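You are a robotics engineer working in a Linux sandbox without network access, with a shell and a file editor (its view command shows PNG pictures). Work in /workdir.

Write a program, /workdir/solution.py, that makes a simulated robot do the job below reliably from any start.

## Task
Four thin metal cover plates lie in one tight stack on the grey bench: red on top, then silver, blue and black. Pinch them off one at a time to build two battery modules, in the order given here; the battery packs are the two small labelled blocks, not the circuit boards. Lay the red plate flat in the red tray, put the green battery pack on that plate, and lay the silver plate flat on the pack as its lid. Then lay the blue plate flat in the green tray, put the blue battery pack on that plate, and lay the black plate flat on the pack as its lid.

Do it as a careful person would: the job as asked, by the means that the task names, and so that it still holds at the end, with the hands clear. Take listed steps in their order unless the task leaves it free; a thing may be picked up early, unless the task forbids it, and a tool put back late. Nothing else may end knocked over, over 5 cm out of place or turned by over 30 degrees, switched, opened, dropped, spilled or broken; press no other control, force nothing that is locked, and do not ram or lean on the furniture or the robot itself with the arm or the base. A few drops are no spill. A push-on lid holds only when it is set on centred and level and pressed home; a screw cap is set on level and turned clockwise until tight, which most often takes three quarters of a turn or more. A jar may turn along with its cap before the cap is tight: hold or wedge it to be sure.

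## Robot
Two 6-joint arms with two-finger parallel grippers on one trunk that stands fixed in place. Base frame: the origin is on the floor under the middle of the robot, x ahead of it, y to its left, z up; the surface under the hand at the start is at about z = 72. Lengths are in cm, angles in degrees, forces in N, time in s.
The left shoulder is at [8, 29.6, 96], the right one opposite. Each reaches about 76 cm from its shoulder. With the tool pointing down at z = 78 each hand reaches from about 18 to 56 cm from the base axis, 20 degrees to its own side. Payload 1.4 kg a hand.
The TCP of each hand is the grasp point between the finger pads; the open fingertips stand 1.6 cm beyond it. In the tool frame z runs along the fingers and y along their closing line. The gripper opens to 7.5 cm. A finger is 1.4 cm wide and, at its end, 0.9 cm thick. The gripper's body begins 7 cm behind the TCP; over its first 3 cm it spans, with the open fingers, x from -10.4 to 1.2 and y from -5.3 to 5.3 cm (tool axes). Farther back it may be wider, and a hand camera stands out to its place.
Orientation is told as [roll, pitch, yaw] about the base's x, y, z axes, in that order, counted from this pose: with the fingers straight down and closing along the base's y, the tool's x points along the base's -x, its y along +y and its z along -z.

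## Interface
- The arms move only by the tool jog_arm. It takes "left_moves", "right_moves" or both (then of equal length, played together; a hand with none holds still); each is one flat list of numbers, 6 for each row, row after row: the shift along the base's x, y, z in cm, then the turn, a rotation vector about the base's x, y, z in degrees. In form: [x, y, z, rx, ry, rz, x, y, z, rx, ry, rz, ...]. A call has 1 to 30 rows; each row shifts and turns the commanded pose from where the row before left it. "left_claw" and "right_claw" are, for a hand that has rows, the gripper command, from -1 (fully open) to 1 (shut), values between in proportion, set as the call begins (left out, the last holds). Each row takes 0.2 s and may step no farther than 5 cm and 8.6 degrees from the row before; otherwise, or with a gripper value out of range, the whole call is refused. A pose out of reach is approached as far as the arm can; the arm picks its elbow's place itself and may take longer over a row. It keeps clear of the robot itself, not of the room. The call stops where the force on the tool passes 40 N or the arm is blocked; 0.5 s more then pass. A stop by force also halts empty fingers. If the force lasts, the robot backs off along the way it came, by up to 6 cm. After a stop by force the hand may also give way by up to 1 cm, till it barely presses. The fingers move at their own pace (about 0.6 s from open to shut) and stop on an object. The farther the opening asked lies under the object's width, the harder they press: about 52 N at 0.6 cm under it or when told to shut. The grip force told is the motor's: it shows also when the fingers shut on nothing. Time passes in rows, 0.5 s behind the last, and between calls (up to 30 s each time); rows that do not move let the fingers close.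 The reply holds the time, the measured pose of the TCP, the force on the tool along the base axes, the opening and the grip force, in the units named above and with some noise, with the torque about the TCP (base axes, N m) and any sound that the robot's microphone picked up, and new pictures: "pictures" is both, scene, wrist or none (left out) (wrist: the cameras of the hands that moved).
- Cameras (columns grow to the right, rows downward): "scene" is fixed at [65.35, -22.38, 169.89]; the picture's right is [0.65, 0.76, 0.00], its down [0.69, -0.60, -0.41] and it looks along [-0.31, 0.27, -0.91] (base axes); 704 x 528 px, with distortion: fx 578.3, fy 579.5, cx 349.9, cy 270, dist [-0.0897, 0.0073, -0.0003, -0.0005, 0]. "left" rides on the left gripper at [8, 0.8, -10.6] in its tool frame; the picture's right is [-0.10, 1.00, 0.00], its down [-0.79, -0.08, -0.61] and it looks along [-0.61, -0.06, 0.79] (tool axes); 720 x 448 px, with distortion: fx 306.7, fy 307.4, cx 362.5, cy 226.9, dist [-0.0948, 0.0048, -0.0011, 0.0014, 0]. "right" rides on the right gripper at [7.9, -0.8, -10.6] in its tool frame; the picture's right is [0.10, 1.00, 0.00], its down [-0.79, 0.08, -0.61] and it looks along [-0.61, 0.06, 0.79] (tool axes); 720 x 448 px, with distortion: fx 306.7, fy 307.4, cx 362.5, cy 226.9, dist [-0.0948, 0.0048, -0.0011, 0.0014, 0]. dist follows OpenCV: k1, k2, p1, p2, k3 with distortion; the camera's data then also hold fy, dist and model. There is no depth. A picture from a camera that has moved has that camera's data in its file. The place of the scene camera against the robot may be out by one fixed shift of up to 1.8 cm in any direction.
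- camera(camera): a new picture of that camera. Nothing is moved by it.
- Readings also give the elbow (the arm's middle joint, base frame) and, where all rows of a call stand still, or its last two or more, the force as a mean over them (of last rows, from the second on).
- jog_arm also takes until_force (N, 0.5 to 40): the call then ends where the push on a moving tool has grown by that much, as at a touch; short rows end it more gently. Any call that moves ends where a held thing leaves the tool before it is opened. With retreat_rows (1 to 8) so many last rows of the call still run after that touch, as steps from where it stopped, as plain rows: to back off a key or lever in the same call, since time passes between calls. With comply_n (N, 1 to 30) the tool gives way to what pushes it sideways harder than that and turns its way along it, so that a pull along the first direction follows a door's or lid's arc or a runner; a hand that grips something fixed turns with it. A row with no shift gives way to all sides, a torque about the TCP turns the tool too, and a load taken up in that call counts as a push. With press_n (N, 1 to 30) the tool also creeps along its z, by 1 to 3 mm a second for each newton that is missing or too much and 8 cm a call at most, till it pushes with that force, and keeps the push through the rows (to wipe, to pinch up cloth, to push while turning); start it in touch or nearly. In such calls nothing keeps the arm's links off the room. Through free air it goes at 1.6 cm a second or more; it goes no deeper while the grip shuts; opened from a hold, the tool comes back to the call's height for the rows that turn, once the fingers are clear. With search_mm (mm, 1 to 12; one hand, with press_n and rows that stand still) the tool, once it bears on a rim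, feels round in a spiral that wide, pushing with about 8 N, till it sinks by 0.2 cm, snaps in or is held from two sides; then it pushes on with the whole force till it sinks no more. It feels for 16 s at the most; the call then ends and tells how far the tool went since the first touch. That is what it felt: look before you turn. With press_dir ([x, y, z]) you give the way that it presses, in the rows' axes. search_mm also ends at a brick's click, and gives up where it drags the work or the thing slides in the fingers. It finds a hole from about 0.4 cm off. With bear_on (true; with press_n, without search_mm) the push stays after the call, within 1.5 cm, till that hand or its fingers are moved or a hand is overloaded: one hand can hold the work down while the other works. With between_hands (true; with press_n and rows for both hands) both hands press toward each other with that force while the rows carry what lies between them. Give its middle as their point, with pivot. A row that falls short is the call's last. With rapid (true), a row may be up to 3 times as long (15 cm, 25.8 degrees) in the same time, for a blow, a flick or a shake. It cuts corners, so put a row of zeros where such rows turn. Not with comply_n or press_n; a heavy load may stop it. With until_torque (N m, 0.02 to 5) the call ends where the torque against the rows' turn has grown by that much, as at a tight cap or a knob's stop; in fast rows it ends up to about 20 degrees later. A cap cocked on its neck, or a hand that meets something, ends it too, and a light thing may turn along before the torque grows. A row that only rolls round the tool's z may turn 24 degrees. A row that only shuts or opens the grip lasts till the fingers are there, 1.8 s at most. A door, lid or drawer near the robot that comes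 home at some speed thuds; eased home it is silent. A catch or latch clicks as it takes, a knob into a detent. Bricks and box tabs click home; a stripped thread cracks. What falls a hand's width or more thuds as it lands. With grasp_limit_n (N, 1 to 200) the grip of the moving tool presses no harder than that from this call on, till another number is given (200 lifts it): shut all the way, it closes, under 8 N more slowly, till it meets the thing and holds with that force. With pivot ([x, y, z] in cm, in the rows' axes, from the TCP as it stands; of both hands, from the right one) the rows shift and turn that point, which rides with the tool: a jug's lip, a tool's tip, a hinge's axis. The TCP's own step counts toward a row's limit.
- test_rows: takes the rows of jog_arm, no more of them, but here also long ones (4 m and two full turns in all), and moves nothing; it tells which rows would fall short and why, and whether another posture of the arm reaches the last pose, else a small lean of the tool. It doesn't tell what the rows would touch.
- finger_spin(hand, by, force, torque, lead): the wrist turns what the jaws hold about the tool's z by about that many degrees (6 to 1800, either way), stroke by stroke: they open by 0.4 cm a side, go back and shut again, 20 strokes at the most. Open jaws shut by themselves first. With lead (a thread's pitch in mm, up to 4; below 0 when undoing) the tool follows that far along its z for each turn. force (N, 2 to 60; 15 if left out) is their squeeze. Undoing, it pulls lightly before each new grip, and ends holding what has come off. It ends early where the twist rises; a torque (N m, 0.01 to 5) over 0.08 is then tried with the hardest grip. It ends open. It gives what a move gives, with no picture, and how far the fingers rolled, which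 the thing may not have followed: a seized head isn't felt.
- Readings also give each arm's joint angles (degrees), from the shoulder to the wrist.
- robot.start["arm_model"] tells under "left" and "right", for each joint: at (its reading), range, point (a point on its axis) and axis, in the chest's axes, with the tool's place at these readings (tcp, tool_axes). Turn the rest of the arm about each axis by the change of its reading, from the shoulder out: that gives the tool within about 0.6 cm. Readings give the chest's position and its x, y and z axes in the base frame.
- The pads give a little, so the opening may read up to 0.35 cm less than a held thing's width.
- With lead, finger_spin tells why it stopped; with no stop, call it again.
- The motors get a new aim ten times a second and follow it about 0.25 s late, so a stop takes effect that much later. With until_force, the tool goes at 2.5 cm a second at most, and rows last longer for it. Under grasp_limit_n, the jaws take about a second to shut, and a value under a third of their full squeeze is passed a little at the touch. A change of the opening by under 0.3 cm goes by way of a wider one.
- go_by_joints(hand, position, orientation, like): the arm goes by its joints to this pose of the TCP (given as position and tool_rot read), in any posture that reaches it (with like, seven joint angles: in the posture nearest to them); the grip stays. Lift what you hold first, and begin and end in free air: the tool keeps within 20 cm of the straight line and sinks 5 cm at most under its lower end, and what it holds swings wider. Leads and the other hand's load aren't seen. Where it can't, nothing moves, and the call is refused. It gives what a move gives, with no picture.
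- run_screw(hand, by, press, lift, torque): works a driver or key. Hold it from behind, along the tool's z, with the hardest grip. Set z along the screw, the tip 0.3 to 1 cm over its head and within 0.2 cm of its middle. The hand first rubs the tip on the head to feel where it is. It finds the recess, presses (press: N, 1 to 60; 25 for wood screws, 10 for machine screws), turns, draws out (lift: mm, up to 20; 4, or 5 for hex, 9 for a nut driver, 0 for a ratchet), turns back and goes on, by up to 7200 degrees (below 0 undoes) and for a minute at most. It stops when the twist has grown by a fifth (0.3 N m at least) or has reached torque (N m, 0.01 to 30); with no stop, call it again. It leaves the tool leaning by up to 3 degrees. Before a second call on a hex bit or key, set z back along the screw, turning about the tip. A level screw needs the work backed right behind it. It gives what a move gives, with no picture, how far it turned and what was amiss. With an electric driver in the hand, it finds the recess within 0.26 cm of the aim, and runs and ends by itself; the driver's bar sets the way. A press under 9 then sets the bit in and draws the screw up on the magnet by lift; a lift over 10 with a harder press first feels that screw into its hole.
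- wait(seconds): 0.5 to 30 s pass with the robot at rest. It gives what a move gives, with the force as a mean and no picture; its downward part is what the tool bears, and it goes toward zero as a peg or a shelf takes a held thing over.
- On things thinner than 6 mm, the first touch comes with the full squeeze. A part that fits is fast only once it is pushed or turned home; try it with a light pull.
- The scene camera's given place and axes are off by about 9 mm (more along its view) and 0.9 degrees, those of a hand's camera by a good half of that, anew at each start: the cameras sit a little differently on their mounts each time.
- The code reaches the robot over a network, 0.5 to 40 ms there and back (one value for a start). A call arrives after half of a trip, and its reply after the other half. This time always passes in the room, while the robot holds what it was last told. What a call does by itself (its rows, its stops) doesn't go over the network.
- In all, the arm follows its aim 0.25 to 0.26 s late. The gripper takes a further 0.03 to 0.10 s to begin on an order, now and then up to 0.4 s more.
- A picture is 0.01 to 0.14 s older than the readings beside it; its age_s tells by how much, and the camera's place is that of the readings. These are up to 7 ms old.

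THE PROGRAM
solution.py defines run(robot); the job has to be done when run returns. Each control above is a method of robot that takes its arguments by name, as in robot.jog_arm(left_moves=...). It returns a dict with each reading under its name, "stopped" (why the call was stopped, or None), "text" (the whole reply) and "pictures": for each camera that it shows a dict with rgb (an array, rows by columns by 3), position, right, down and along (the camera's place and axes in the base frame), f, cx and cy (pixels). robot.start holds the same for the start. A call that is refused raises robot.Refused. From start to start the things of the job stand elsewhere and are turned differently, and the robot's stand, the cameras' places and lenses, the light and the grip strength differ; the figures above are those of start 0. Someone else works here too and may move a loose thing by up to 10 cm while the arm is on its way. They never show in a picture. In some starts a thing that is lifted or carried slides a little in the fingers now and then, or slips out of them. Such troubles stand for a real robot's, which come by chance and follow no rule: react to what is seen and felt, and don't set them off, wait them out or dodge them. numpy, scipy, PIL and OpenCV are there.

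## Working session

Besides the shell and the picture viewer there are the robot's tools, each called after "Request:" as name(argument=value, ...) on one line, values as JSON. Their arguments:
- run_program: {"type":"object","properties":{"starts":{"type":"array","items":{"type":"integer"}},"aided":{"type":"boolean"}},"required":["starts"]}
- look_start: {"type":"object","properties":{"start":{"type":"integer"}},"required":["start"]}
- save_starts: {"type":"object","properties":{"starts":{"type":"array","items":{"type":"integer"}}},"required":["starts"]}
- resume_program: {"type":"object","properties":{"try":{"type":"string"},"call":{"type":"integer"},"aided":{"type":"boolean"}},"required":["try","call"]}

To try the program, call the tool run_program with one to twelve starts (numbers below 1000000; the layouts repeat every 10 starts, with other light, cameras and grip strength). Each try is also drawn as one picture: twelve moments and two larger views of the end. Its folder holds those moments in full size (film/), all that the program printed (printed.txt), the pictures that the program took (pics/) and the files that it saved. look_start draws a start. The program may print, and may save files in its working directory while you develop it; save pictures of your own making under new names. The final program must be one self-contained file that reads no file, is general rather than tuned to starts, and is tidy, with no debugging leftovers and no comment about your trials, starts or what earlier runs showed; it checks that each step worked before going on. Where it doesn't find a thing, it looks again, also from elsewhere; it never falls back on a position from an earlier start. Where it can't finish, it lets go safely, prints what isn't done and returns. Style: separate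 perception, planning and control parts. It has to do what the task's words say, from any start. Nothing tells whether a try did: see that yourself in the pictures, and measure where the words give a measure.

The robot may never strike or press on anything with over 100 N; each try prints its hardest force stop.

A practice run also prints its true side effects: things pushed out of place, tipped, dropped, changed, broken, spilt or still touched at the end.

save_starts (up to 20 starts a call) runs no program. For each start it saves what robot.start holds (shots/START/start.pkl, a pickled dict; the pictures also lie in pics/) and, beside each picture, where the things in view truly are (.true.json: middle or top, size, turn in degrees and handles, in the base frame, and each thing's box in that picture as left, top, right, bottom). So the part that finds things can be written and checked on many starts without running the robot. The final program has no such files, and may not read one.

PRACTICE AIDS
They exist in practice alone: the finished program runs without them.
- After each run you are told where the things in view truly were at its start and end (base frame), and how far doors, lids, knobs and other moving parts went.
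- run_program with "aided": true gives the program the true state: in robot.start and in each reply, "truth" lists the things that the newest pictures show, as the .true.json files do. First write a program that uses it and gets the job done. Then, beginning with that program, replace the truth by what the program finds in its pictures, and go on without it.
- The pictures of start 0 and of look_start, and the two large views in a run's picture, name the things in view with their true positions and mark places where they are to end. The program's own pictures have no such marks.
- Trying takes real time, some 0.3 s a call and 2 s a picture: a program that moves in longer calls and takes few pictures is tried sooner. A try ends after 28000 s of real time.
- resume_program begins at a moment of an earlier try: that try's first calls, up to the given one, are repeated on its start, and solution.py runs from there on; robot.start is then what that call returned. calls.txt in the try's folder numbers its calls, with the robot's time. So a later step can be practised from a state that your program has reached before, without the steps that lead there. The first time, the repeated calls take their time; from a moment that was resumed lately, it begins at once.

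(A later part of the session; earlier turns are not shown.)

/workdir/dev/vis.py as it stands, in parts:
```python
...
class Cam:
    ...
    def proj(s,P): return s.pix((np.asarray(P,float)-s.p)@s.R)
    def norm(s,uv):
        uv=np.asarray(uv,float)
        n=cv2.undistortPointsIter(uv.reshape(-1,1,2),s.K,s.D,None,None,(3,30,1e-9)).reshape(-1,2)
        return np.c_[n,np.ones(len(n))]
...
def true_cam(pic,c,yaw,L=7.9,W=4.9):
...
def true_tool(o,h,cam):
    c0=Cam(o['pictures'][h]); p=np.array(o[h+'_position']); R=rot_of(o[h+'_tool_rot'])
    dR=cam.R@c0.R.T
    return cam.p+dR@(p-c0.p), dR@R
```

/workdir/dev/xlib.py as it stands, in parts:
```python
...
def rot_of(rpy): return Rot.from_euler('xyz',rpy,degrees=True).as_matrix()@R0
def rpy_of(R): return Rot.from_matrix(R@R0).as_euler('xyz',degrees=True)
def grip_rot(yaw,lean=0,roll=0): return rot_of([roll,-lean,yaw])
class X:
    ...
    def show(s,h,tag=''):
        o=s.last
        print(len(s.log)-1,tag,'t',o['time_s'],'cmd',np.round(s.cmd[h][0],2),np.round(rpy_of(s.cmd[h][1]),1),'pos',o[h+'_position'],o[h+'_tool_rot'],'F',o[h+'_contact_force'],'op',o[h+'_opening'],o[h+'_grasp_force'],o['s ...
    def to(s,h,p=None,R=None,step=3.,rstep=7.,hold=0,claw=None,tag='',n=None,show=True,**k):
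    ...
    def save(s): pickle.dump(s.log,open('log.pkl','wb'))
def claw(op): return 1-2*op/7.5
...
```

```bash
cd /workdir/dev; cat > kin.py <<'EOF'
import numpy as np
from scipy.spatial.transform import Rotation as Rot
class Kin:
    def __init__(s,start,h):
        m=start['arm_model'][h]; k=[0,1,3,4,5,6]
        s.at=np.array(m['at'])[k]; s.pt=np.array(m['point'])[k]+[0,0,96]; s.ax=np.array(m['axis'])[k]; s.ax/=np.linalg.norm(s.ax,axis=1)[:,None]
        s.rng=np.array(m['range'])[k]; s.tcp=np.array(m['tcp'])+[0,0,96]
        u,_,v=np.linalg.svd(np.array(m['tool_axes']).T); s.R=u@v
    def fk(s,q,jac=False):
        R=np.eye(3); t=np.zeros(3); A=[];P=[]
        Rs=Rot.from_rotvec(s.ax*np.radians(q-s.at)[:,None]).as_matrix()
        for i in range(6):
            A.append(R@s.ax[i]); P.append(R@s.pt[i]+t)
            t=t+R@(s.pt[i]-Rs[i]@s.pt[i]); R=R@Rs[i]
        p=R@s.tcp+t
        if not jac: return p,R@s.R
        A=np.array(A);P=np.array(P)
        return p,R@s.R,np.vstack([np.cross(A,p-P).T*np.pi/180,A.T]),A,P
    def ik(s,p,R,q):
        q=np.array(q,float)
        for i in range(40):
            a,B,J,_,_=s.fk(q,True); e=np.r_[p-a,Rot.from_matrix(R@B.T).as_rotvec(degrees=True)]
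            if abs(e).max()<1e-4: break
            d=np.linalg.solve(J.T@J+1e-5*np.eye(6),J.T@e); q+=d*min(1,15/abs(d).max())
        return q
def joints(o,h): return np.array(o[h+'_joint angles'])[[0,1,3,4,5,6]]
EOF
python3 -c "
from vis import *
from kin import *
np.set_printoptions(precision=2,suppress=True,linewidth=200)
L=pickle.load(open('../runs/003_start0/log.pkl','rb'))
K=Kin(L[0][2],'right')
for i,(t,k,o) in enumerate(L):
    if i==0 or i>33: continue
    q=joints(o,'right'); qm=K.ik(np.array(o['right_position']),rot_of(o['right_tool_rot']),q); qc=K.ik(*k['cmd']['right'],q)
    print(i,t,q,'ik-read',qm-q,'cmd-ik',qc-qm)
ims=[cv2.resize(L[i][2]['pictures']['right']['rgb'][170:260,260:500],None,fx=3,fy=3,interpolation=cv2.INTER_CUBIC) for i in (1,2,3,4)]
b=cv2.resize(L[51][2]['pictures']['right']['rgb'][160:230,290:470],None,fx=8,fy=8,interpolation=cv2.INTER_CUBIC)
cv2.imwrite('../pics/a.png',np.vstack([np.hstack(ims[:2]),np.hstack(ims[2:]),b])[:,:,::-1])
"
```

```text
1 fing [ -9.4  27.4 112.9  39.1  90.1 -99. ] ik-read [-0.02 -0.03  0.03 -0.02  0.01 -0.02] cmd-ik [ 0.06  0.6   0.15 -0.13 -0.1  -0.34]
2 fing [ -9.5  27.4 113.   38.9  90.  -99.4] ik-read [-0.03 -0.05  0.09 -0.04 -0.01  0.07] cmd-ik [ 0.17  0.63 -0.01  0.09  0.01 -0.03]
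3 fing [ -9.4  27.6 113.   38.9  90.  -99.2] ik-read [-0.03  0.06 -0.07  0.11  0.04 -0.03] cmd-ik [ 0.07  0.32  0.15 -0.05 -0.03 -0.13]
4 fing [ -9.6  27.6 113.   38.9  89.9 -99.6] ik-read [ 0.04 -0.01  0.02  0.    0.02  0.05] cmd-ik [0.2  0.39 0.06 0.05 0.08 0.2 ]
5  [ 10.7  38.3 100.5  41.7  89.5 -77.8] ik-read [ 0.02 -0.04  0.02  0.02 -0.01  0.02] cmd-ik [-0.06  0.44 -0.28  0.49 -0.35  0.22]
6 rise [ 10.5  41.4 100.5  39.3  89.1 -77.8] ik-read [-0.02 -0.1   0.08 -0.04  0.04 -0.03] cmd-ik [ 0.08  0.5   0.07  0.12 -0.13  0.17]
7 land [ 10.6  42.9 100.6  37.6  89.1 -77.8] ik-read [-0.04  0.02 -0.01  0.04  0.04 -0.05] cmd-ik [ 0.    0.54  0.4  -0.26 -0.13  0.2 ]
8 rise [ 10.6  42.8 100.7  38.9  89.2 -77.6] ik-read [ 0.01 -0.02  0.01 -0.01 -0.03 -0.01] cmd-ik [ 0.08 -1.34  0.45  0.33 -0.17  0.24]
9 land [ 10.7  42.8 101.2  37.4  89.2 -77.5] ik-read [ 0.01  0.03 -0.02  0.04 -0.03 -0.  ] cmd-ik [-0.03  0.28  0.34 -0.24 -0.17  0.13]
10 rise [ 10.6  42.  101.2  39.2  89.1 -77.5] ik-read [ 0.01 -0.06  0.04 -0.09  0.09 -0.01] cmd-ik [ 0.08 -0.78 -0.03  0.1  -0.22  0.14]
11 land [ 10.6  42.3 101.3  37.4  89.1 -77.5] ik-read [ 0.04 -0.05  0.06  0.04  0.06  0.03] cmd-ik [ 0.05  0.58  0.22 -0.26 -0.18  0.11]
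12 rise [ 10.7  42.2 101.3  38.9  89.1 -77.5] ik-read [-0.01  0.   -0.01 -0.01  0.07  0.07] cmd-ik [ 0.07 -0.86 -0.17  0.31 -0.21  0.05]
13 land [ 10.7  42.3 101.3  37.4  89.1 -77.5] ik-read [-0.05 -0.02  0.05  0.02  0.06 -0.06] cmd-ik [ 0.1   0.73  0.13 -0.25 -0.2   0.18]
14 rise [ 10.7  42.2 101.3  38.6  89.1 -77.4] ik-read [-0.01  0.    0.02  0.04  0.01 -0.04] cmd-ik [ 0.12 -0.71 -0.27  0.55 -0.17  0.11]
15 land [ 10.8  42.5 101.3  37.2  89.1 -77.4] ik-read [-0.01 -0.06  0.11 -0.1   0.08  0.08] cmd-ik [ 0.02  0.73 -0.01  0.07 -0.24 -0.01]
16 view [ 10.8  42.5 101.3  37.2  89.1 -77.4] ik-read [-0.01 -0.05  0.11 -0.11  0.08  0.08] cmd-ik [ 0.02  0.71 -0.01  0.09 -0.24 -0.01]
17 touch [ 10.8  42.7 101.4  36.7  89.1 -77.4] ik-read [-0.05  0.03 -0.03  0.14  0.08  0.04] cmd-ik [ 0.06  0.72  0.07  0.   -0.24  0.03]
18 touch [ 10.7  43.  101.6  36.4  89.1 -77.4] ik-read [ 0.04 -0.03  0.03  0.05  0.06  0.03] cmd-ik [ 0.07  0.77 -0.15  0.07 -0.22  0.04]
19 touch [ 10.8  43.4 101.6  36.1  89.1 -77.4] ik-read [ 0.   -0.07  0.11 -0.    0.04 -0.01] cmd-ik [ 0.    0.69 -0.19  0.09 -0.19  0.08]
20 touch [ 10.8  43.6 101.6  35.9  89.1 -77.4] ik-read [-0.02 -0.03  0.03  0.04  0.03  0.07] cmd-ik [ 0.03  0.74 -0.07 -0.08 -0.19  0.01]
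21 touch [ 10.8  43.8 101.7  35.5  89.1 -77.4] ik-read [-0.01 -0.02 -0.   -0.04  0.08  0.08] cmd-ik [ 0.02  0.82 -0.11  0.07 -0.24 -0.01]
22 touch [ 10.8  43.9 101.7  35.4  89.1 -77.4] ik-read [-0.01 -0.07  0.    0.02  0.08  0.08] cmd-ik [ 0.02  1.07 -0.09 -0.2  -0.24 -0.01]
23 touch [ 10.8  43.9 101.7  35.4  89.1 -77.4] ik-read [-0.03 -0.02 -0.02 -0.02  0.08  0.06] cmd-ik [ 0.03  1.31 -0.04 -0.49 -0.24  0.01]
24 touch [ 10.8  43.9 101.7  35.4  89.1 -77.4] ik-read [-0.03 -0.02 -0.05  0.01  0.08  0.06] cmd-ik [ 0.04  1.61  0.01 -0.84 -0.24  0.01]
25  [ 10.8  42.9 101.6  38.3  89.1 -77.4] ik-read [-0.05 -0.02  0.11 -0.    0.05  0.03] cmd-ik [ 0.06 -0.97 -0.57  0.38 -0.21  0.04]
26  [ 10.8  42.8 101.5  38.6  89.1 -77.4] ik-read [-0.05  0.04  0.02  0.02  0.03  0.03] cmd-ik [ 0.05 -0.93 -0.38  0.06 -0.19  0.04]
27 rise [ 10.7  42.9 101.5  37.9  89.1 -77.4] ik-read [ 0.05  0.03 -0.06  0.11  0.06  0.03] cmd-ik [ 0.01  0.06 -0.21 -0.33 -0.25 -0.09]
28 land [ 10.7  43.9 101.5  35.9  89.1 -77.4] ik-read [0.04 0.03 0.   0.03 0.09 0.02] cmd-ik [ 0.02  0.78 -0.03 -0.22 -0.28 -0.09]
29 rise [ 10.6  43.6 101.6  37.3  89.1 -77.4] ik-read [ 0.02 -0.05  0.04 -0.02  0.04 -0.  ] cmd-ik [ 0.12 -0.54 -0.42  0.2  -0.27 -0.16]
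30 land [ 10.8  43.9 101.5  35.7  89.1 -77.4] ik-read [-0.06  0.02  0.02 -0.    0.03  0.02] cmd-ik [ 0.    0.82 -0.06 -0.18 -0.27 -0.18]
31 close [ 10.7  43.9 101.6  35.4  89.  -77.4] ik-read [ 0.05  0.04  0.01 -0.03  0.08  0.04] cmd-ik [-0.01  0.8  -0.15  0.14 -0.21 -0.2 ]
32 lift [ 10.7  41.9 101.6  38.9  89.  -77.4] ik-read [ 0.02 -0.06  0.04  0.07  0.05 -0.  ] cmd-ik [ 0.02 -0.62 -0.82  0.71 -0.18 -0.16]
33 back [ 10.8  43.9 101.6  35.8  89.1 -77.4] ik-read [-0.02 -0.    0.06 -0.03 -0.01  0.07] cmd-ik [-0.04  0.84 -0.2  -0.25 -0.22 -0.23]
```

View /workdir/pics/a.png

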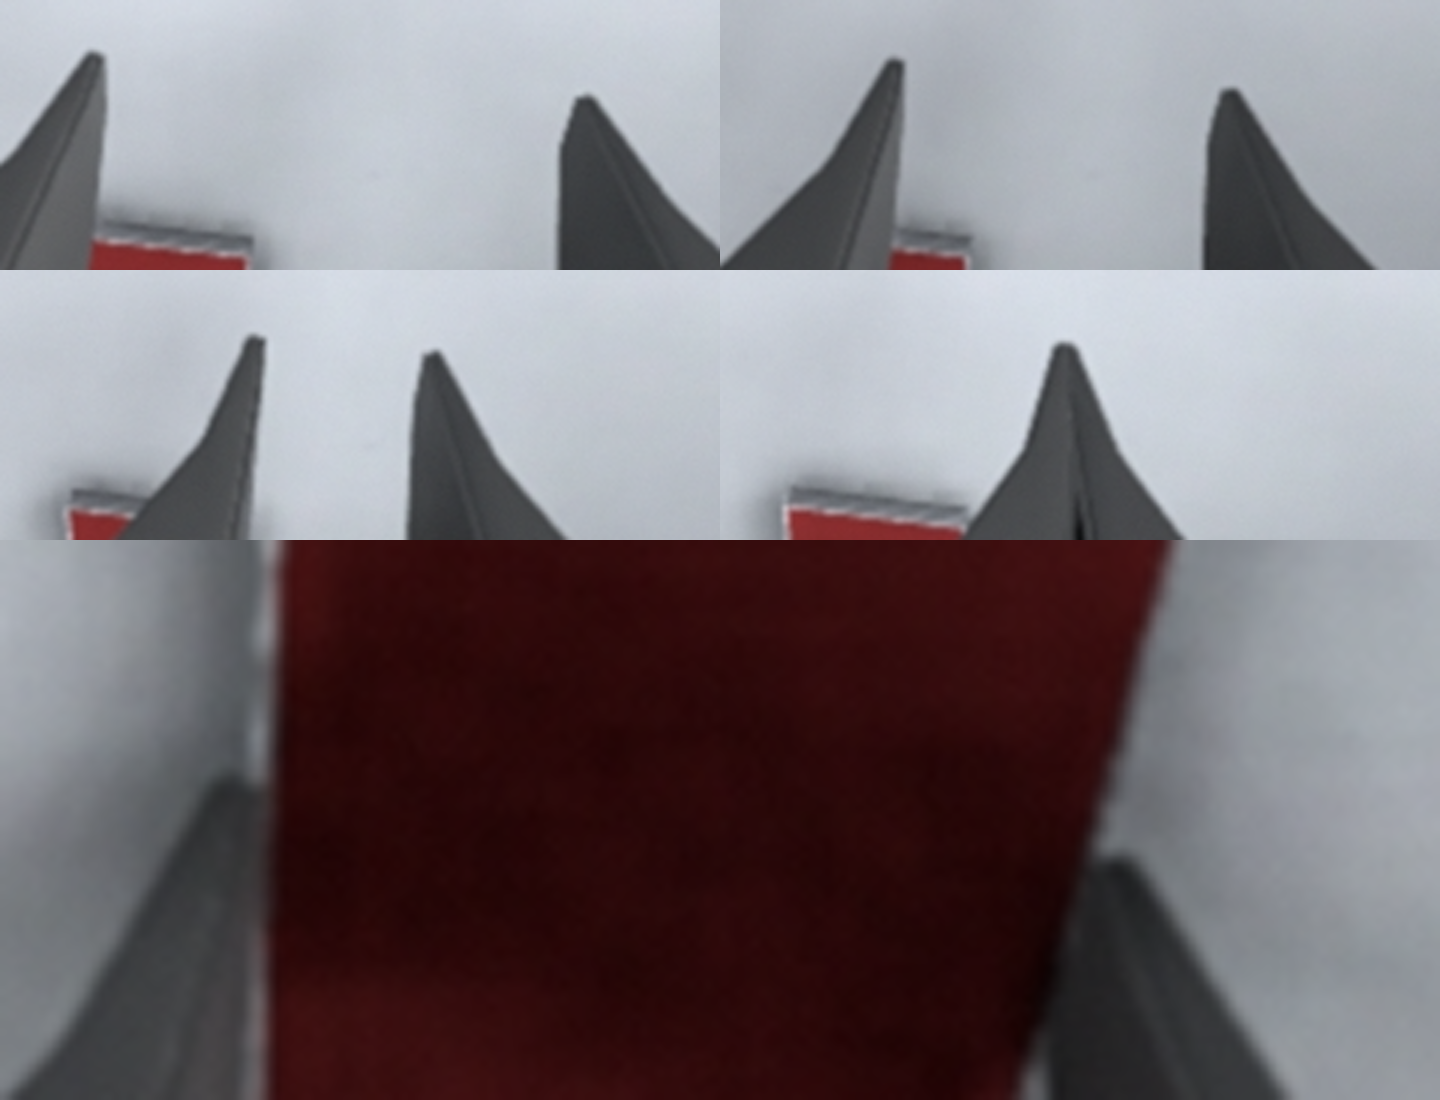

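```bash
cd /workdir/dev; cat >> vis.py <<'EOF'
def tip_pixel(rgb,guess,win=26):
    u0,v0=int(guess[0])-win,int(guess[1])-win
    g=cv2.resize(rgb[v0:v0+2*win,u0:u0+2*win].astype(np.float32).mean(2),None,fx=8,fy=8,interpolation=cv2.INTER_CUBIC)
    bg=np.percentile(g,75); m=(g<0.68*bg).astype(np.uint8)
    n,lab,st,_=cv2.connectedComponentsWithStats(m)
    k=1+np.argmax(st[1:,4]); v,u=np.nonzero(lab==k); t=v<v.min()+32
    fg=np.median(g[v[v<v.min()+80],u[v<v.min()+80]]); bg=np.median(g[max(0,v.min()-48):v.min()-16,int(u[t].mean())-32:int(u[t].mean())+32])
    m=(g<(fg+bg)/2).astype(np.uint8); n,lab,st,_=cv2.connectedComponentsWithStats(m)
    k=1+np.argmax(st[1:,4]); v,u=np.nonzero(lab==k); t=v<v.min()+24
    return np.array([u0+(u[t].mean()+.5)/8-.5, v0+(v.min())/8-.5])
EOF
python3 -c "
from vis import *
np.set_printoptions(precision=2,suppress=True,linewidth=200)
L=pickle.load(open('../runs/003_start0/log.pkl','rb'))
h='right'
for i in (1,2,3,4):
    o=L[i][2]; cam=Cam(o['pictures'][h]); p=np.array(o[h+'_position']); R=rot_of(o[h+'_tool_rot']); op=o[h+'_opening']
    T=[]
    for s in (-1,1):
        g=cam.proj(p+R@[0,s*op/2,1.6]); uv=tip_pixel(cam.rgb,g); T.append(uv)
    n=cam.norm(np.array(T))@cam.R.T@R; c=(cam.p-p)@R
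    print(op,T,'at z=1.6', c+n*((1.6-c[2])/n[:,2])[:,None])
for i,(t,k,o) in enumerate(L):
    if o.get('pictures') and t in('view','touch','close'):
        cam,m=true_cam(o['pictures']['right'],[44,-27,72.8],-90)
        p,R=true_tool(o,'right',cam)
        print(i,t,round(m,3),o['right_position'],o['right_tool_rot'],'true',p,rpy_of(R),'d',p-o['right_position'],rpy_of(R)-o['right_tool_rot'])
" | tr -d '\n' | sed 's/\]\([0-9]\)/]\n\1/g'
```

```text
7.48 [array([290.62, 186.88]), array([454.94, 201.38])] at z=1.6 [[ 0.52 -3.51  1.6 ] [ 0.48  4.29  1.6 ]]
5.01 [array([317.62, 189.  ]), array([429.81, 199.12])] at z=1.6 [[ 0.52 -2.22  1.6 ] [ 0.48  3.09  1.6 ]]
2.52 [array([344.46, 191.25]), array([404.11, 196.62])] at z=1.6 [[ 0.48 -0.95  1.6 ] [ 0.46  1.87  1.6 ]]
0.01 [array([374.44, 193.75]), array([374.44, 193.75])] at z=1.6 [[0.49 0.47 1.6 ] [0.49 0.47 1.6 ]]
16 view 0.145 [43.85, -26.91, 75.16] [1.1, -0.6, 88.1] true [ 44.51 -27.14  75.81] [ 0.53 -0.25 89.85] d [ 0.66 -0.23  0.65] [-0.57  0.35  1.75]
24 touch 0.157 [43.85, -26.92, 74.15] [1.1, -0.6, 88.1] true [ 44.44 -27.12  74.82] [ 0.25 -0.29 89.78] d [ 0.59 -0.2   0.67] [-0.85  0.31  1.68]
31 close 0.16 [43.87, -26.9, 74.12] [1.1, -0.7, 88.1] true [ 43.91 -27.09  74.79] [-0.72 -0.09 89.98] d [ 0.04 -0.19  0.67] [-1.82  0.61  1.88]
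43 close 0.188 [43.84, -26.97, 74.05] [1.4, -0.6, 88.3] true [ 44.44 -26.99  74.67] [-0.52 -0.14 90.48] d [ 0.6  -0.02  0.62] [-1.92  0.46  2.18]
51 close 0.191 [43.85, -26.95, 73.99] [1.1, -0.6, 88.4] true [ 44.46 -26.98  74.6 ] [-0.49 -0.23 90.47] d [ 0.61 -0.03  0.61] [-1.59  0.37  2.07]
57 close 0.192 [43.82, -26.96, 73.95] [1.2, -0.5, 88.3] true [ 44.47 -26.93  74.55] [-0.18 -0.2  90.56] d [0.65 0.03 0.6 ] [-1.38  0.3   2.26]
67 close 0.191 [43.79, -26.96, 73.92] [1.4, -0.7, 88.2] true [ 44.47 -26.89  74.49] [ 0.02 -0.27 90.4 ] d [0.68 0.07 0.57] [-1.38  0.43  2.2 ]
81 close 0.185 [43.81, -26.99, 73.94] [1.3, -0.6, 88.1] true [ 44.45 -26.88  74.51] [-0.59 -0.22 90.39] d [0.64 0.11 0.57] [-1.89  0.38  2.29]
95 close 0.155 [43.73, -26.94, 73.81] [1.6, -0.4, 88.3] true [ 44.48 -26.93  74.39] [ 0.15  0.12 90.72] d [0.75 0.01 0.58] [-1.45  0.52  2.42]
105 close 0.169 [43.89, -26.99, 73.77] [1.2, -0.6, 88.2] true [ 44.49 -26.9   74.37] [-0.8  -0.11 90.61] d [0.6  0.09 0.6 ] [-2.    0.49  2.41]
```

```bash
cd /workdir/dev; cat > e3.py <<'EOF'
def run(robot):
    x=X(robot)
    rng=np.random.default_rng(int(abs(robot.start['left_position'][0])*100))
    T={t['name']:t for t in robot.start['truth']}
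    trays=[np.array(T[n]['centre']) for n in ('green pass tray','red rework tray')]
    try:
        for h,sg in (('right',-1),('left',1)):
            oth='left' if h=='right' else 'right'
            x.to(oth,[32,-sg*45,95],grip_rot(0),step=4,show=False)
            K=Kin(robot.start,h); n=0
            x.to(h,[36,sg*36,88],grip_rot(0),step=4,hold=1,pictures='both',tag='fing')
            x.to(h,claw=claw(0),hold=3,pictures='wrist',tag='fing')
            x.to(h,claw=-1,hold=1,show=False)
            while n<18:
                c=trays[rng.integers(2)]
                rad=np.degrees(np.arctan2(c[1]-sg*30,c[0]-6))
                yaw=rad+rng.uniform(-85,85); lean=rng.choice([0,0,15,30]); 
                a=np.radians(yaw)
                p=c+np.r_[rng.uniform(-3,3,2)+np.array([np.cos(a),np.sin(a)])*(-8+lean*-.2),rng.uniform(7,14)]
                R=grip_rot(yaw,lean)
                q=K.ik(p,R,[sg*-rad,40,90,40,90,0]); pp,RR=K.fk(q)
                if np.abs(pp-p).max()>.01 or (q<K.rng[:,0]+8).any() or (q>K.rng[:,1]-8).any() or q[2]<30 or p[0]<28: continue
                if np.linalg.norm(Rot.from_matrix(R@x.cmd[h][1].T).as_rotvec(degrees=True))>120: continue
                x.to(h,p,R,hold=2,step=4,pictures='wrist',tag='survey',show=False); n+=1
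                if x.last['stopped']: x.show(h); return
            x.to(h,x.cmd[h][0]+[0,0,5],show=False)
    finally:
        x.save()
EOF
cat xlib.py kin.py e3.py > ../solution.py
```

```text
(no output)
```

Request:
run_program(starts=[7,17,27,0], aided=true)

```text
start 7: the program ran to its end; ended at 108 s after 46 calls; force stops 0; side effects: none; picture: runs/004_start7/film.png
truly, at the start (base frame, cm): aluminium plate middle [44.0, -22.0, 72.7], turned -90.0 degrees; red rework tray middle [42.0, 7.0, 73.2], turned 0.0 degrees; battery pack middle [34.2, 20.5, 73.1], turned 45.0 degrees; aluminium plate middle [44.0, -22.0, 72.5], turned -90.0 degrees; aluminium plate middle [44.0, -22.0, 72.3], turned -90.0 degrees; green pass tray middle [42.0, -8.0, 73.2], turned 0.0 degrees; battery pack middle [50.3, 25.2, 73.1], turned -169.0 degrees; aluminium plate middle [44.0, -22.0, 72.1], turned -90.0 degrees; circuit board middle [58.0, -22.0, 72.9], turned -86.0 degrees; hex key middle [65.5, -26.0, 72.2], turned -85.0 degrees; test button middle [59.2, -39.0, 77.2], slid to -0.0 (shut 0.0, open 0.4); flash button middle [59.2, -44.0, 77.2], slid to -0.0 (shut 0.0, open 0.4)
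truly, at the end (base frame, cm): aluminium plate middle [44.0, -22.0, 72.7], turned -90.0 degrees; red rework tray middle [42.0, 7.0, 73.2], turned 0.0 degrees; battery pack middle [34.2, 20.5, 73.1], turned 45.0 degrees; aluminium plate middle [44.0, -22.0, 72.5], turned -90.0 degrees; aluminium plate middle [44.0, -22.0, 72.3], turned -90.0 degrees; green pass tray middle [42.0, -8.0, 73.2], turned 0.0 degrees; battery pack middle [50.3, 25.2, 73.1], turned -169.0 degrees; aluminium plate middle [44.0, -22.0, 72.1], turned -90.0 degrees; flash button middle [59.2, -44.0, 77.2], slid to -0.0 (shut 0.0, open 0.4); test button middle [59.2, -39.0, 77.2], slid to -0.0 (shut 0.0, open 0.4); tester lid clamp middle [67.1, -56.8, 81.7], turned to 90.0 degrees (shut 0.0, open 90.0); circuit board middle [58.0, -22.0, 72.9], turned -86.0 degrees; hex key middle [65.5, -26.0, 72.2], turned -85.0 degrees; tester lid middle [72.8, -47.0, 80.0], turned to -0.0 degrees (shut 0.0, open 100.0); sprung pin bed middle [73.0, -47.0, 76.8], slid to -0.0 (shut 0.0, open 0.1)
truly, parts that move: test button slides from 0 (shut) to 4 (open) mm: -0 at the start, -0 to -0 on the way, -0 at the end; flash button slides from 0 (shut) to 4 (open) mm: -0 at the start, -0 to -0 on the way, -0 at the end; inspect button slides from 0 (shut) to 4 (open) mm: -0 at the start, -0 to -0 on the way, -0 at the end; engrave button slides from 0 (shut) to 4 (open) mm: -0 at the start, -0 to -0 on the way, -0 at the end; main switch turns from 0 (shut) to 90 (open) degrees: 0 at the start, 0 to 0 on the way, 0 at the end; tester lid clamp turns from 0 (shut) to 90 (open) degrees: 90 at the start, 90 to 90 on the way, 90 at the end; tester lid turns from 0 (shut) to 100 (open) degrees: -0 at the start,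 -0 to -0 on the way, -0 at the end; reset button slides from 0 (shut) to 4 (open) mm: -0 at the start, -0 to -0 on the way, -0 at the end
2 fing t 4.1 cmd [ 36. -36.  88.] [0. 0. 0.] pos [36.32, -35.89, 88.33] [-0.2, -0.6, -0.1] F [0.8, 0.0, 2.3] op 7.51 0.0 
3 fing t 5.9 cmd [ 36. -36.  88.] [0. 0. 0.] pos [36.3, -35.88, 88.31] [-0.1, -0.6, 0.0] F [-0.7, 0.4, 0.5] op 0.0 40.8 
25 fing t 61.0 cmd [36. 36. 88.] [0. 0. 0.] pos [36.22, 36.17, 88.44] [0.2, -0.6, -0.3] F [-0.2, -0.6, 1.8] op 7.5 0.0 
26 fing t 62.7 cmd [36. 36. 88.] [0. 0. 0.] pos [36.17, 36.11, 88.3] [0.1, -0.4, -0.1] F [-0.9, 0.3, 1.0] op 0.01 45.4

start 17: the program ran to its end; ended at 123 s after 46 calls; force stops 0; side effects: none; picture: runs/004_start17/film.png
truly, at the start (base frame, cm): aluminium plate middle [44.0, -22.0, 72.7], turned -90.0 degrees; red rework tray middle [42.0, 7.0, 73.2], turned 0.0 degrees; battery pack middle [34.2, 20.5, 73.1], turned 45.0 degrees; aluminium plate middle [44.0, -22.0, 72.5], turned -90.0 degrees; aluminium plate middle [44.0, -22.0, 72.3], turned -90.0 degrees; green pass tray middle [42.0, -8.0, 73.2], turned 0.0 degrees; battery pack middle [50.3, 25.2, 73.1], turned -169.0 degrees; aluminium plate middle [44.0, -22.0, 72.1], turned -90.0 degrees; circuit board middle [58.0, -22.0, 72.9], turned -86.0 degrees; inspect button middle [65.0, 42.0, 78.7], slid to -0.0 (shut 0.0, open 0.4); hex key middle [65.5, -26.0, 72.2], turned -85.0 degrees; test button middle [59.2, -39.0, 77.2], slid to -0.0 (shut 0.0, open 0.4)
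truly, at the end (base frame, cm): aluminium plate middle [44.0, -22.0, 72.7], turned -90.0 degrees; red rework tray middle [42.0, 7.0, 73.2], turned 0.0 degrees; battery pack middle [34.2, 20.5, 73.1], turned 45.0 degrees; aluminium plate middle [44.0, -22.0, 72.5], turned -90.0 degrees; aluminium plate middle [44.0, -22.0, 72.3], turned -90.0 degrees; green pass tray middle [42.0, -8.0, 73.2], turned 0.0 degrees; battery pack middle [50.3, 25.2, 73.1], turned -169.0 degrees; aluminium plate middle [44.0, -22.0, 72.1], turned -90.0 degrees; flash button middle [59.2, -44.0, 77.2], slid to -0.0 (shut 0.0, open 0.4); test button middle [59.2, -39.0, 77.2], slid to -0.0 (shut 0.0, open 0.4); circuit board middle [58.0, -22.0, 72.9], turned -86.0 degrees; tester lid clamp middle [67.1, -56.8, 81.7], turned to 90.0 degrees (shut 0.0, open 90.0); hex key middle [65.5, -26.0, 72.2], turned -85.0 degrees; tester lid middle [72.8, -47.0, 80.0], turned to -0.0 degrees (shut 0.0, open 100.0); sprung pin bed middle [73.0, -47.0, 76.8], slid to -0.0 (shut 0.0, open 0.1)
truly, parts that move: inspect button slides from 0 (shut) to 4 (open) mm: -0 at the start, -0 to -0 on the way, -0 at the end; test button slides from 0 (shut) to 4 (open) mm: -0 at the start, -0 to -0 on the way, -0 at the end; engrave button slides from 0 (shut) to 4 (open) mm: -0 at the start, -0 to -0 on the way, -0 at the end; main switch turns from 0 (shut) to 90 (open) degrees: 0 at the start, 0 to 0 on the way, 0 at the end; flash button slides from 0 (shut) to 4 (open) mm: -0 at the start, -0 to -0 on the way, -0 at the end; tester lid clamp turns from 0 (shut) to 90 (open) degrees: 90 at the start, 90 to 90 on the way, 90 at the end; tester lid turns from 0 (shut) to 100 (open) degrees: -0 at the start,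 -0 to -0 on the way, -0 at the end; kitchen scale tare button slides from 0 (shut) to 2 (open) mm: -0 at the start, -0 to -0 on the way, -0 at the end
2 fing t 4.3 cmd [ 36. -36.  88.] [0. 0. 0.] pos [35.77, -36.05, 88.06] [-0.2, 0.3, -0.1] F [-4.4, 1.9, 1.0] op 7.5 0.1 
3 fing t 6.2 cmd [ 36. -36.  88.] [0. 0. 0.] pos [35.84, -36.01, 88.05] [-0.2, 0.2, -0.1] F [-4.2, 0.3, -0.3] op 0.0 44.3 
25 fing t 61.5 cmd [36. 36. 88.] [0. 0. 0.] pos [36.11, 36.33, 88.35] [0.1, -0.3, -0.2] F [0.2, 0.1, 1.3] op 7.5 0.0 
26 fing t 63.3 cmd [36. 36. 88.] [0. 0. 0.] pos [36.15, 36.34, 88.14] [0.1, -0.4, -0.1] F [1.3, 0.5, 1.7] op 0.0 45.7

start 27: the program ran to its end; ended at 107 s after 46 calls; force stops 0; side effects: none; picture: runs/004_start27/film.png
truly, at the start (base frame, cm): aluminium plate middle [44.0, -22.0, 72.7], turned -90.0 degrees; red rework tray middle [42.0, 7.0, 73.2], turned 0.0 degrees; battery pack middle [34.2, 20.5, 73.1], turned 45.0 degrees; aluminium plate middle [44.0, -22.0, 72.5], turned -90.0 degrees; aluminium plate middle [44.0, -22.0, 72.3], turned -90.0 degrees; green pass tray middle [42.0, -8.0, 73.2], turned 0.0 degrees; battery pack middle [50.3, 25.2, 73.1], turned -169.0 degrees; aluminium plate middle [44.0, -22.0, 72.1], turned -90.0 degrees; inspect button middle [65.0, 42.0, 78.7], slid to -0.0 (shut 0.0, open 0.4); flash button middle [59.2, -44.0, 77.2], slid to -0.0 (shut 0.0, open 0.4); test button middle [59.2, -39.0, 77.2], slid to -0.0 (shut 0.0, open 0.4); engrave button middle [65.0, 50.0, 78.7], slid to -0.0 (shut 0.0, open 0.4); reset button middle [73.0, 39.5, 78.7], slid to -0.0 (shut 0.0, open 0.4); tester lid clamp middle [67.1, -56.8, 81.7], turned to 90.0 degrees (shut 0.0, open 90.0)
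truly, at the end (base frame, cm): aluminium plate middle [44.0, -22.0, 72.7], turned -90.0 degrees; red rework tray middle [42.0, 7.0, 73.2], turned 0.0 degrees; battery pack middle [34.2, 20.5, 73.1], turned 45.0 degrees; aluminium plate middle [44.0, -22.0, 72.5], turned -90.0 degrees; aluminium plate middle [44.0, -22.0, 72.3], turned -90.0 degrees; green pass tray middle [42.0, -8.0, 73.2], turned 0.0 degrees; battery pack middle [50.3, 25.2, 73.1], turned -169.0 degrees; aluminium plate middle [44.0, -22.0, 72.1], turned -90.0 degrees; flash button middle [59.2, -44.0, 77.2], slid to -0.0 (shut 0.0, open 0.4); test button middle [59.2, -39.0, 77.2], slid to -0.0 (shut 0.0, open 0.4); circuit board middle [58.0, -22.0, 72.9], turned -86.0 degrees; tester lid middle [72.8, -47.0, 80.0], turned to -0.0 degrees (shut 0.0, open 100.0); hex key middle [65.5, -26.0, 72.2], turned -85.0 degrees; sprung pin bed middle [73.0, -47.0, 76.8], slid to -0.0 (shut 0.0, open 0.1); inspect button middle [65.0, 42.0, 78.7], slid to -0.0 (shut 0.0, open 0.4)
truly, parts that move: inspect button slides from 0 (shut) to 4 (open) mm: -0 at the start, -0 to -0 on the way, -0 at the end; flash button slides from 0 (shut) to 4 (open) mm: -0 at the start, -0 to -0 on the way, -0 at the end; test button slides from 0 (shut) to 4 (open) mm: -0 at the start, -0 to -0 on the way, -0 at the end; engrave button slides from 0 (shut) to 4 (open) mm: -0 at the start, -0 to -0 on the way, -0 at the end; reset button slides from 0 (shut) to 4 (open) mm: -0 at the start, -0 to -0 on the way, -0 at the end; tester lid clamp turns from 0 (shut) to 90 (open) degrees: 90 at the start, 90 to 90 on the way, 90 at the end; main switch turns from 0 (shut) to 90 (open) degrees: 0 at the start, 0 to 0 on the way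, 0 at the end; tester lid turns from 0 (shut) to 100 (open) degrees: -0 at the start, -0 to -0 on the way, -0 at the end
2 fing t 3.5 cmd [ 36. -36.  88.] [0. 0. 0.] pos [35.71, -36.33, 88.4] [-0.2, 0.2, -0.1] F [-3.7, 0.0, -0.7] op 7.52 0.1 
3 fing t 5.5 cmd [ 36. -36.  88.] [0. 0. 0.] pos [35.94, -36.29, 88.37] [-0.3, -0.1, -0.1] F [1.2, -1.0, 0.3] op 0.0 44.2 
25 fing t 57.4 cmd [36. 36. 88.] [0. 0. 0.] pos [36.32, 35.94, 88.61] [0.2, -0.8, -0.4] F [-0.3, 0.7, 1.5] op 7.51 0.1 
26 fing t 59.2 cmd [36. 36. 88.] [0. 0. 0.] pos [36.26, 35.92, 88.46] [0.1, -0.5, -0.3] F [-0.8, 0.5, 1.4] op 0.0 44.9

start 0: the program ran to its end; ended at 112 s after 46 calls; force stops 0; side effects: none; picture: runs/004_start0/film.png
truly, at the start (base frame, cm): aluminium plate middle [44.0, -27.0, 72.7], turned -90.0 degrees; red rework tray middle [46.4, 4.5, 73.2], turned 173.0 degrees; battery pack middle [43.0, 22.5, 73.1], turned -158.0 degrees; aluminium plate middle [44.0, -27.0, 72.5], turned -90.0 degrees; aluminium plate middle [44.0, -27.0, 72.3], turned -90.0 degrees; green pass tray middle [42.0, -13.0, 73.2], turned 0.0 degrees; battery pack middle [56.1, 25.4, 73.1], turned -132.0 degrees; aluminium plate middle [44.0, -27.0, 72.1], turned -90.0 degrees; flash button middle [59.2, -49.0, 77.2], slid to -0.0 (shut 0.0, open 0.4); test button middle [59.2, -44.0, 77.2], slid to -0.0 (shut 0.0, open 0.4); inspect button middle [65.0, 37.0, 78.7], slid to -0.0 (shut 0.0, open 0.4); tester lid clamp middle [67.1, -61.8, 81.7], turned to 90.0 degrees (shut 0.0, open 90.0); circuit board middle [58.0, -27.0, 72.9], turned -86.0 degrees; engrave button middle [65.0, 45.0, 78.7], slid to -0.0 (shut 0.0, open 0.4); tester lid middle [72.8, -52.0, 80.0], turned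 to -0.0 degrees (shut 0.0, open 100.0); hex key middle [65.5, -31.0, 72.2], turned -85.0 degrees
truly, at the end (base frame, cm): aluminium plate middle [44.0, -27.0, 72.7], turned -90.0 degrees; red rework tray middle [46.4, 4.5, 73.2], turned 173.0 degrees; battery pack middle [43.0, 22.5, 73.1], turned -158.0 degrees; aluminium plate middle [44.0, -27.0, 72.5], turned -90.0 degrees; aluminium plate middle [44.0, -27.0, 72.3], turned -90.0 degrees; green pass tray middle [35.3, -11.3, 73.2], turned -1.0 degrees; battery pack middle [56.1, 25.4, 73.1], turned -132.0 degrees; aluminium plate middle [44.0, -27.0, 72.1], turned -90.0 degrees; test button middle [59.2, -44.0, 77.2], slid to -0.0 (shut 0.0, open 0.4); flash button middle [59.2, -49.0, 77.2], slid to -0.0 (shut 0.0, open 0.4); inspect button middle [65.0, 37.0, 78.7], slid to -0.0 (shut 0.0, open 0.4); reset button middle [73.0, 34.5, 78.7], slid to -0.0 (shut 0.0, open 0.4); circuit board middle [58.0, -27.0, 72.9], turned -86.0 degrees; kitchen scale tare button middle [80.4, 13.5, 73.9], slid to -0.0 (shut 0.0, open 0.2); engrave button middle [65.0, 45.0, 78.7], slid to -0.0 (shut 0.0, open 0.4); hex key middle [65.5, -31.0, 72.2], turned -85.0 degrees
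truly, parts that move: flash button slides from 0 (shut) to 4 (open) mm: -0 at the start, -0 to -0 on the way, -0 at the end; test button slides from 0 (shut) to 4 (open) mm: -0 at the start, -0 to -0 on the way, -0 at the end; inspect button slides from 0 (shut) to 4 (open) mm: -0 at the start, -0 to -0 on the way, -0 at the end; tester lid clamp turns from 0 (shut) to 90 (open) degrees: 90 at the start, 90 to 90 on the way, 90 at the end; engrave button slides from 0 (shut) to 4 (open) mm: -0 at the start, -0 to -0 on the way, -0 at the end; tester lid turns from 0 (shut) to 100 (open) degrees: -0 at the start, -0 to -0 on the way, -0 at the end; main switch turns from 0 (shut) to 90 (open) degrees: 0 at the start, 0 to 0 on the way, 0 at the end; kitchen scale tare button slides from 0 (shut) to 2 (open) mm: -0 at the start, -0 to -0 on the way, -0 at the end
2 fing t 3.3 cmd [ 36. -36.  88.] [0. 0. 0.] pos [35.84, -36.02, 87.71] [-0.1, 0.5, 0.1] F [3.7, -1.3, -1.2] op 7.48 0.0 
3 fing t 5.1 cmd [ 36. -36.  88.] [0. 0. 0.] pos [35.83, -36.05, 87.72] [0.0, 0.5, 0.1] F [2.7, 0.0, -0.4] op 0.0 38.4 
25 fing t 59.8 cmd [36. 36. 88.] [0. 0. 0.] pos [36.34, 36.14, 88.33] [0.2, -0.8, -0.1] F [-1.6, 0.3, 0.7] op 7.53 0.1 
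26 fing t 61.8 cmd [36. 36. 88.] [0. 0. 0.] pos [36.25, 36.11, 88.14] [0.2, -0.5, -0.1] F [0.0, 0.9, 0.8] op 0.0 38.1
```

```bash
cd /workdir/dev; python3 -c "
from vis import *
L=pickle.load(open('../runs/004_start0/log.pkl','rb'))
pr=None
for i,(t,k,o) in enumerate(L):
    for x in o.get('truth') or []:
        if x['name'].startswith('green') and x['centre']!=pr: print(i,t,x['centre'],x['yaw'],o['right_position'],o['left_position']); pr=x['centre']
L=pickle.load(open('../runs/004_start7/log.pkl','rb'))
P=[list(o['pictures'].values())[0]['rgb'] for t,k,o in L if t=='survey']
m=np.vstack([np.hstack([P[0],P[3]]),np.hstack([P[7],P[19]]),np.hstack([P[24],P[30]])])
cv2.imwrite('../pics/a.png',m[:,:,::-1])
"
```

```text
0 start [42.0, -13.0, 73.2] 0.0 [34.0, -51.3, 90.37] [37.39, 22.29, 94.66]
6 survey [35.3, -11.3, 73.2] -1.0 [32.52, -15.12, 81.25] [31.91, 45.04, 95.05]
```

View /workdir/pics/a.png

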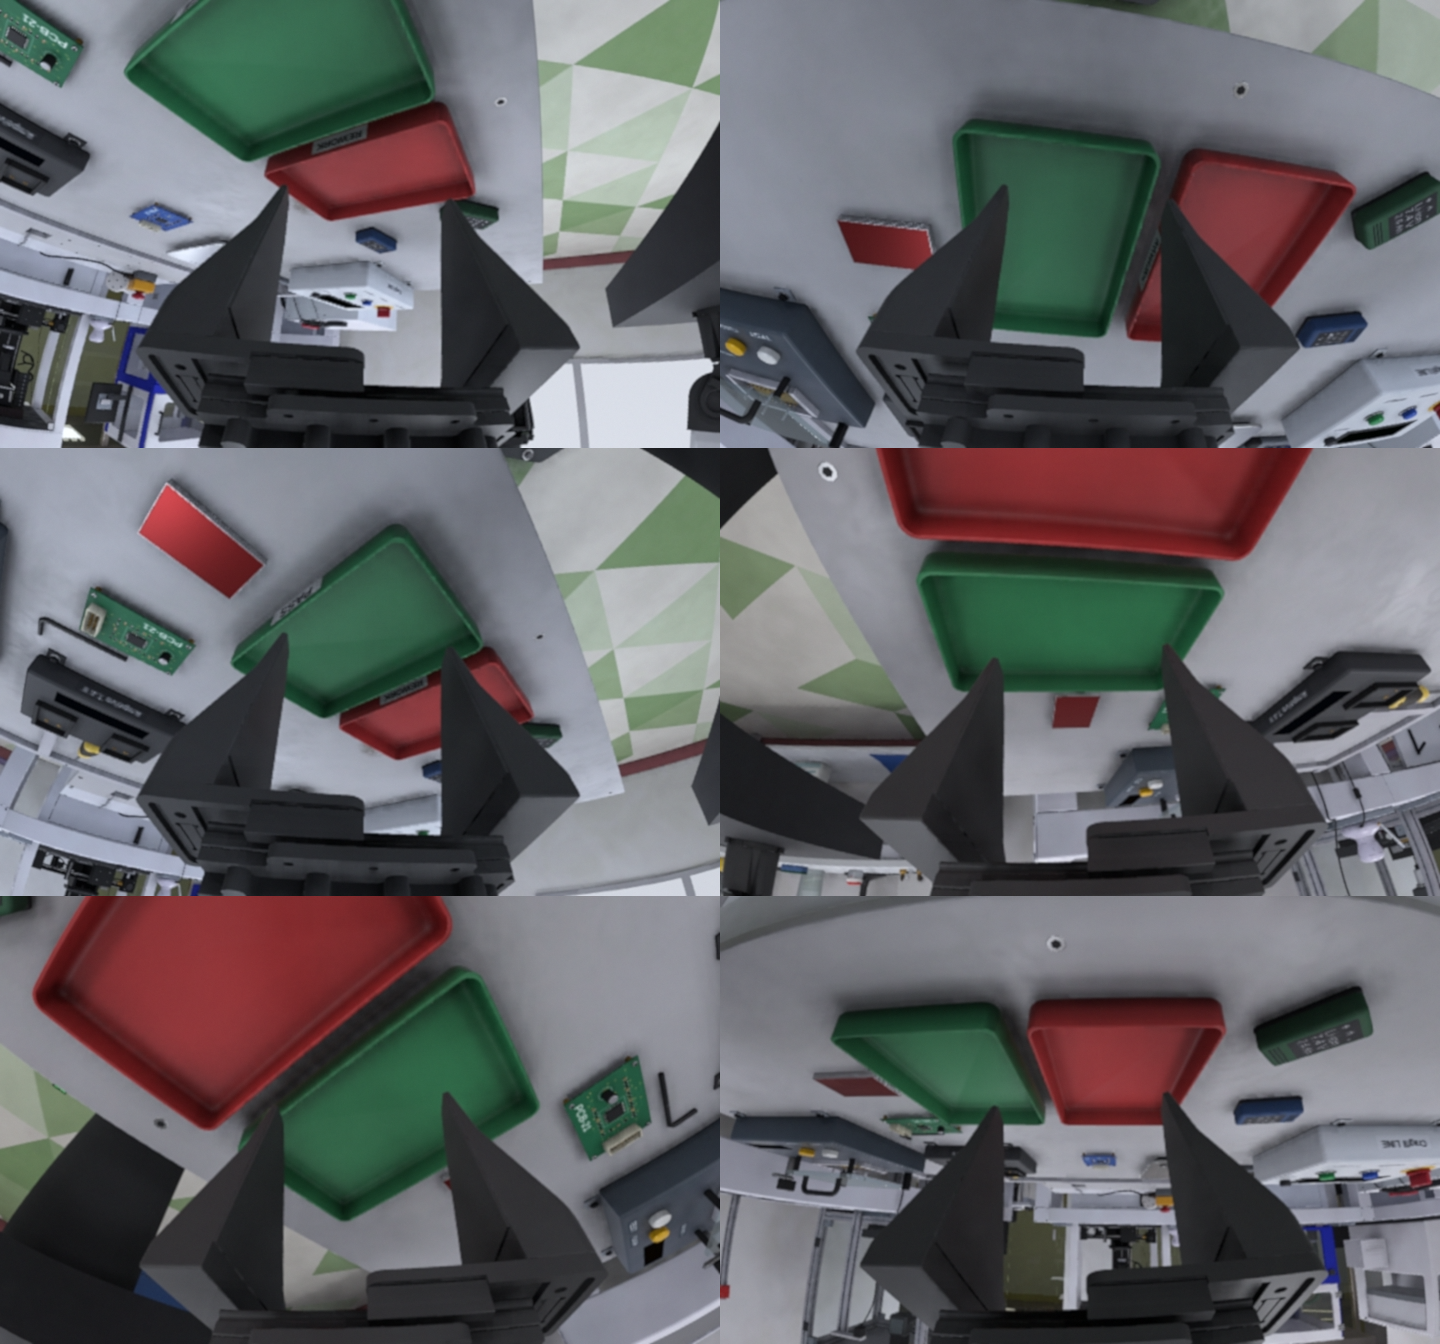

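```bash
cd /workdir/dev; python3 -c "
from vis import *
np.set_printoptions(precision=2,suppress=True,linewidth=200)
L=pickle.load(open('../runs/003_start0/log.pkl','rb'))
ims=[]
for i in (1,3):
    im=cv2.resize(L[i][2]['pictures']['right']['rgb'][160:448,120:620],None,fx=2,fy=2,interpolation=cv2.INTER_CUBIC).copy()
    im=(255*(im/255.)**.7).astype(np.uint8)
    for u in range(150,620,50): cv2.line(im,((u-120)*2,0),((u-120)*2,600),(255,255,0),1); cv2.putText(im,str(u),((u-120)*2,12),0,.45,(255,0,0))
    for v in range(200,448,50): cv2.line(im,(0,(v-160)*2),(1000,(v-160)*2),(255,255,0),1); cv2.putText(im,str(v),(0,(v-160)*2),0,.45,(255,0,0))
    ims.append(im)
cv2.imwrite('../pics/a.png',np.vstack(ims)[:,:,::-1])
for run in ('004_start7','004_start17','004_start27','004_start0'):
  L=pickle.load(open('../runs/%s/log.pkl'%run,'rb'))
  for i,h in ((2,'right'),(25,'left')):
    o=L[i][2]; cam=Cam(o['pictures'][h]); p=np.array(o[h+'_position']); R=rot_of(o[h+'_tool_rot']); op=o[h+'_opening']
    T=[tip_pixel(cam.rgb,cam.proj(p+R@[0,s*op/2,1.6])) for s in (-1,1)]
    n=cam.norm(np.array(T))@cam.R.T@R; c=(cam.p-p)@R; P=c+n*((1.6-c[2])/n[:,2])[:,None]
    print(run,h,op,T,P[0],P[1],P[1,1]-P[0,1]-op,c)
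"
```

```text
004_start7 right 7.51 [array([283.39, 184.25]), array([453.46, 181.5 ])] [ 0.59 -3.79  1.6 ] [1.49 3.96 1.6 ] 0.24186709988374488 [  7.92  -0.84 -10.67]
004_start7 left 7.5 [array([274.62, 205.62]), array([446.23, 195.5 ])] [ 0.32 -4.16  1.6 ] [0.09 3.97 1.6 ] 0.6329943541560272 [  7.95   0.8  -10.55]
004_start17 right 7.5 [array([271.77, 179.62]), array([450.42, 184.  ])] [ 0.7  -4.26  1.6 ] [1.28 3.9  1.6 ] 0.6596992811123492 [  7.85  -0.8  -10.65]
004_start17 left 7.5 [array([278.73, 186.75]), array([454.4 , 173.88])] [ 1.32 -3.72  1.6 ] [1.21 4.23 1.6 ] 0.45595204690464364 [  7.99   0.8  -10.53]
004_start27 right 7.52 [array([284.73, 192.25]), array([456.52, 188.  ])] [ 0.11 -3.63  1.6 ] [1.13 4.31 1.6 ] 0.4223863573717903 [  7.87  -0.73 -10.66]
004_start27 left 7.51 [array([280.51, 187.88]), array([450.15, 174.25])] [ 1.24 -3.73  1.6 ] [1.19 3.99 1.6 ] 0.20607298879966685 [  7.98   0.75 -10.56]
004_start0 right 7.48 [array([290.81, 186.88]), array([425.03, 181.5 ])] [ 0.42 -3.42  1.6 ] [1.29 2.69 1.6 ] -1.3720042821041059 [  7.84  -0.83 -10.67]
004_start0 left 7.53 [array([283.76, 199.25]), array([442.15, 186.  ])] [ 0.64 -3.69  1.6 ] [0.63 3.71 1.6 ] -0.13231281137138584 [  7.99   0.76 -10.57]
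```

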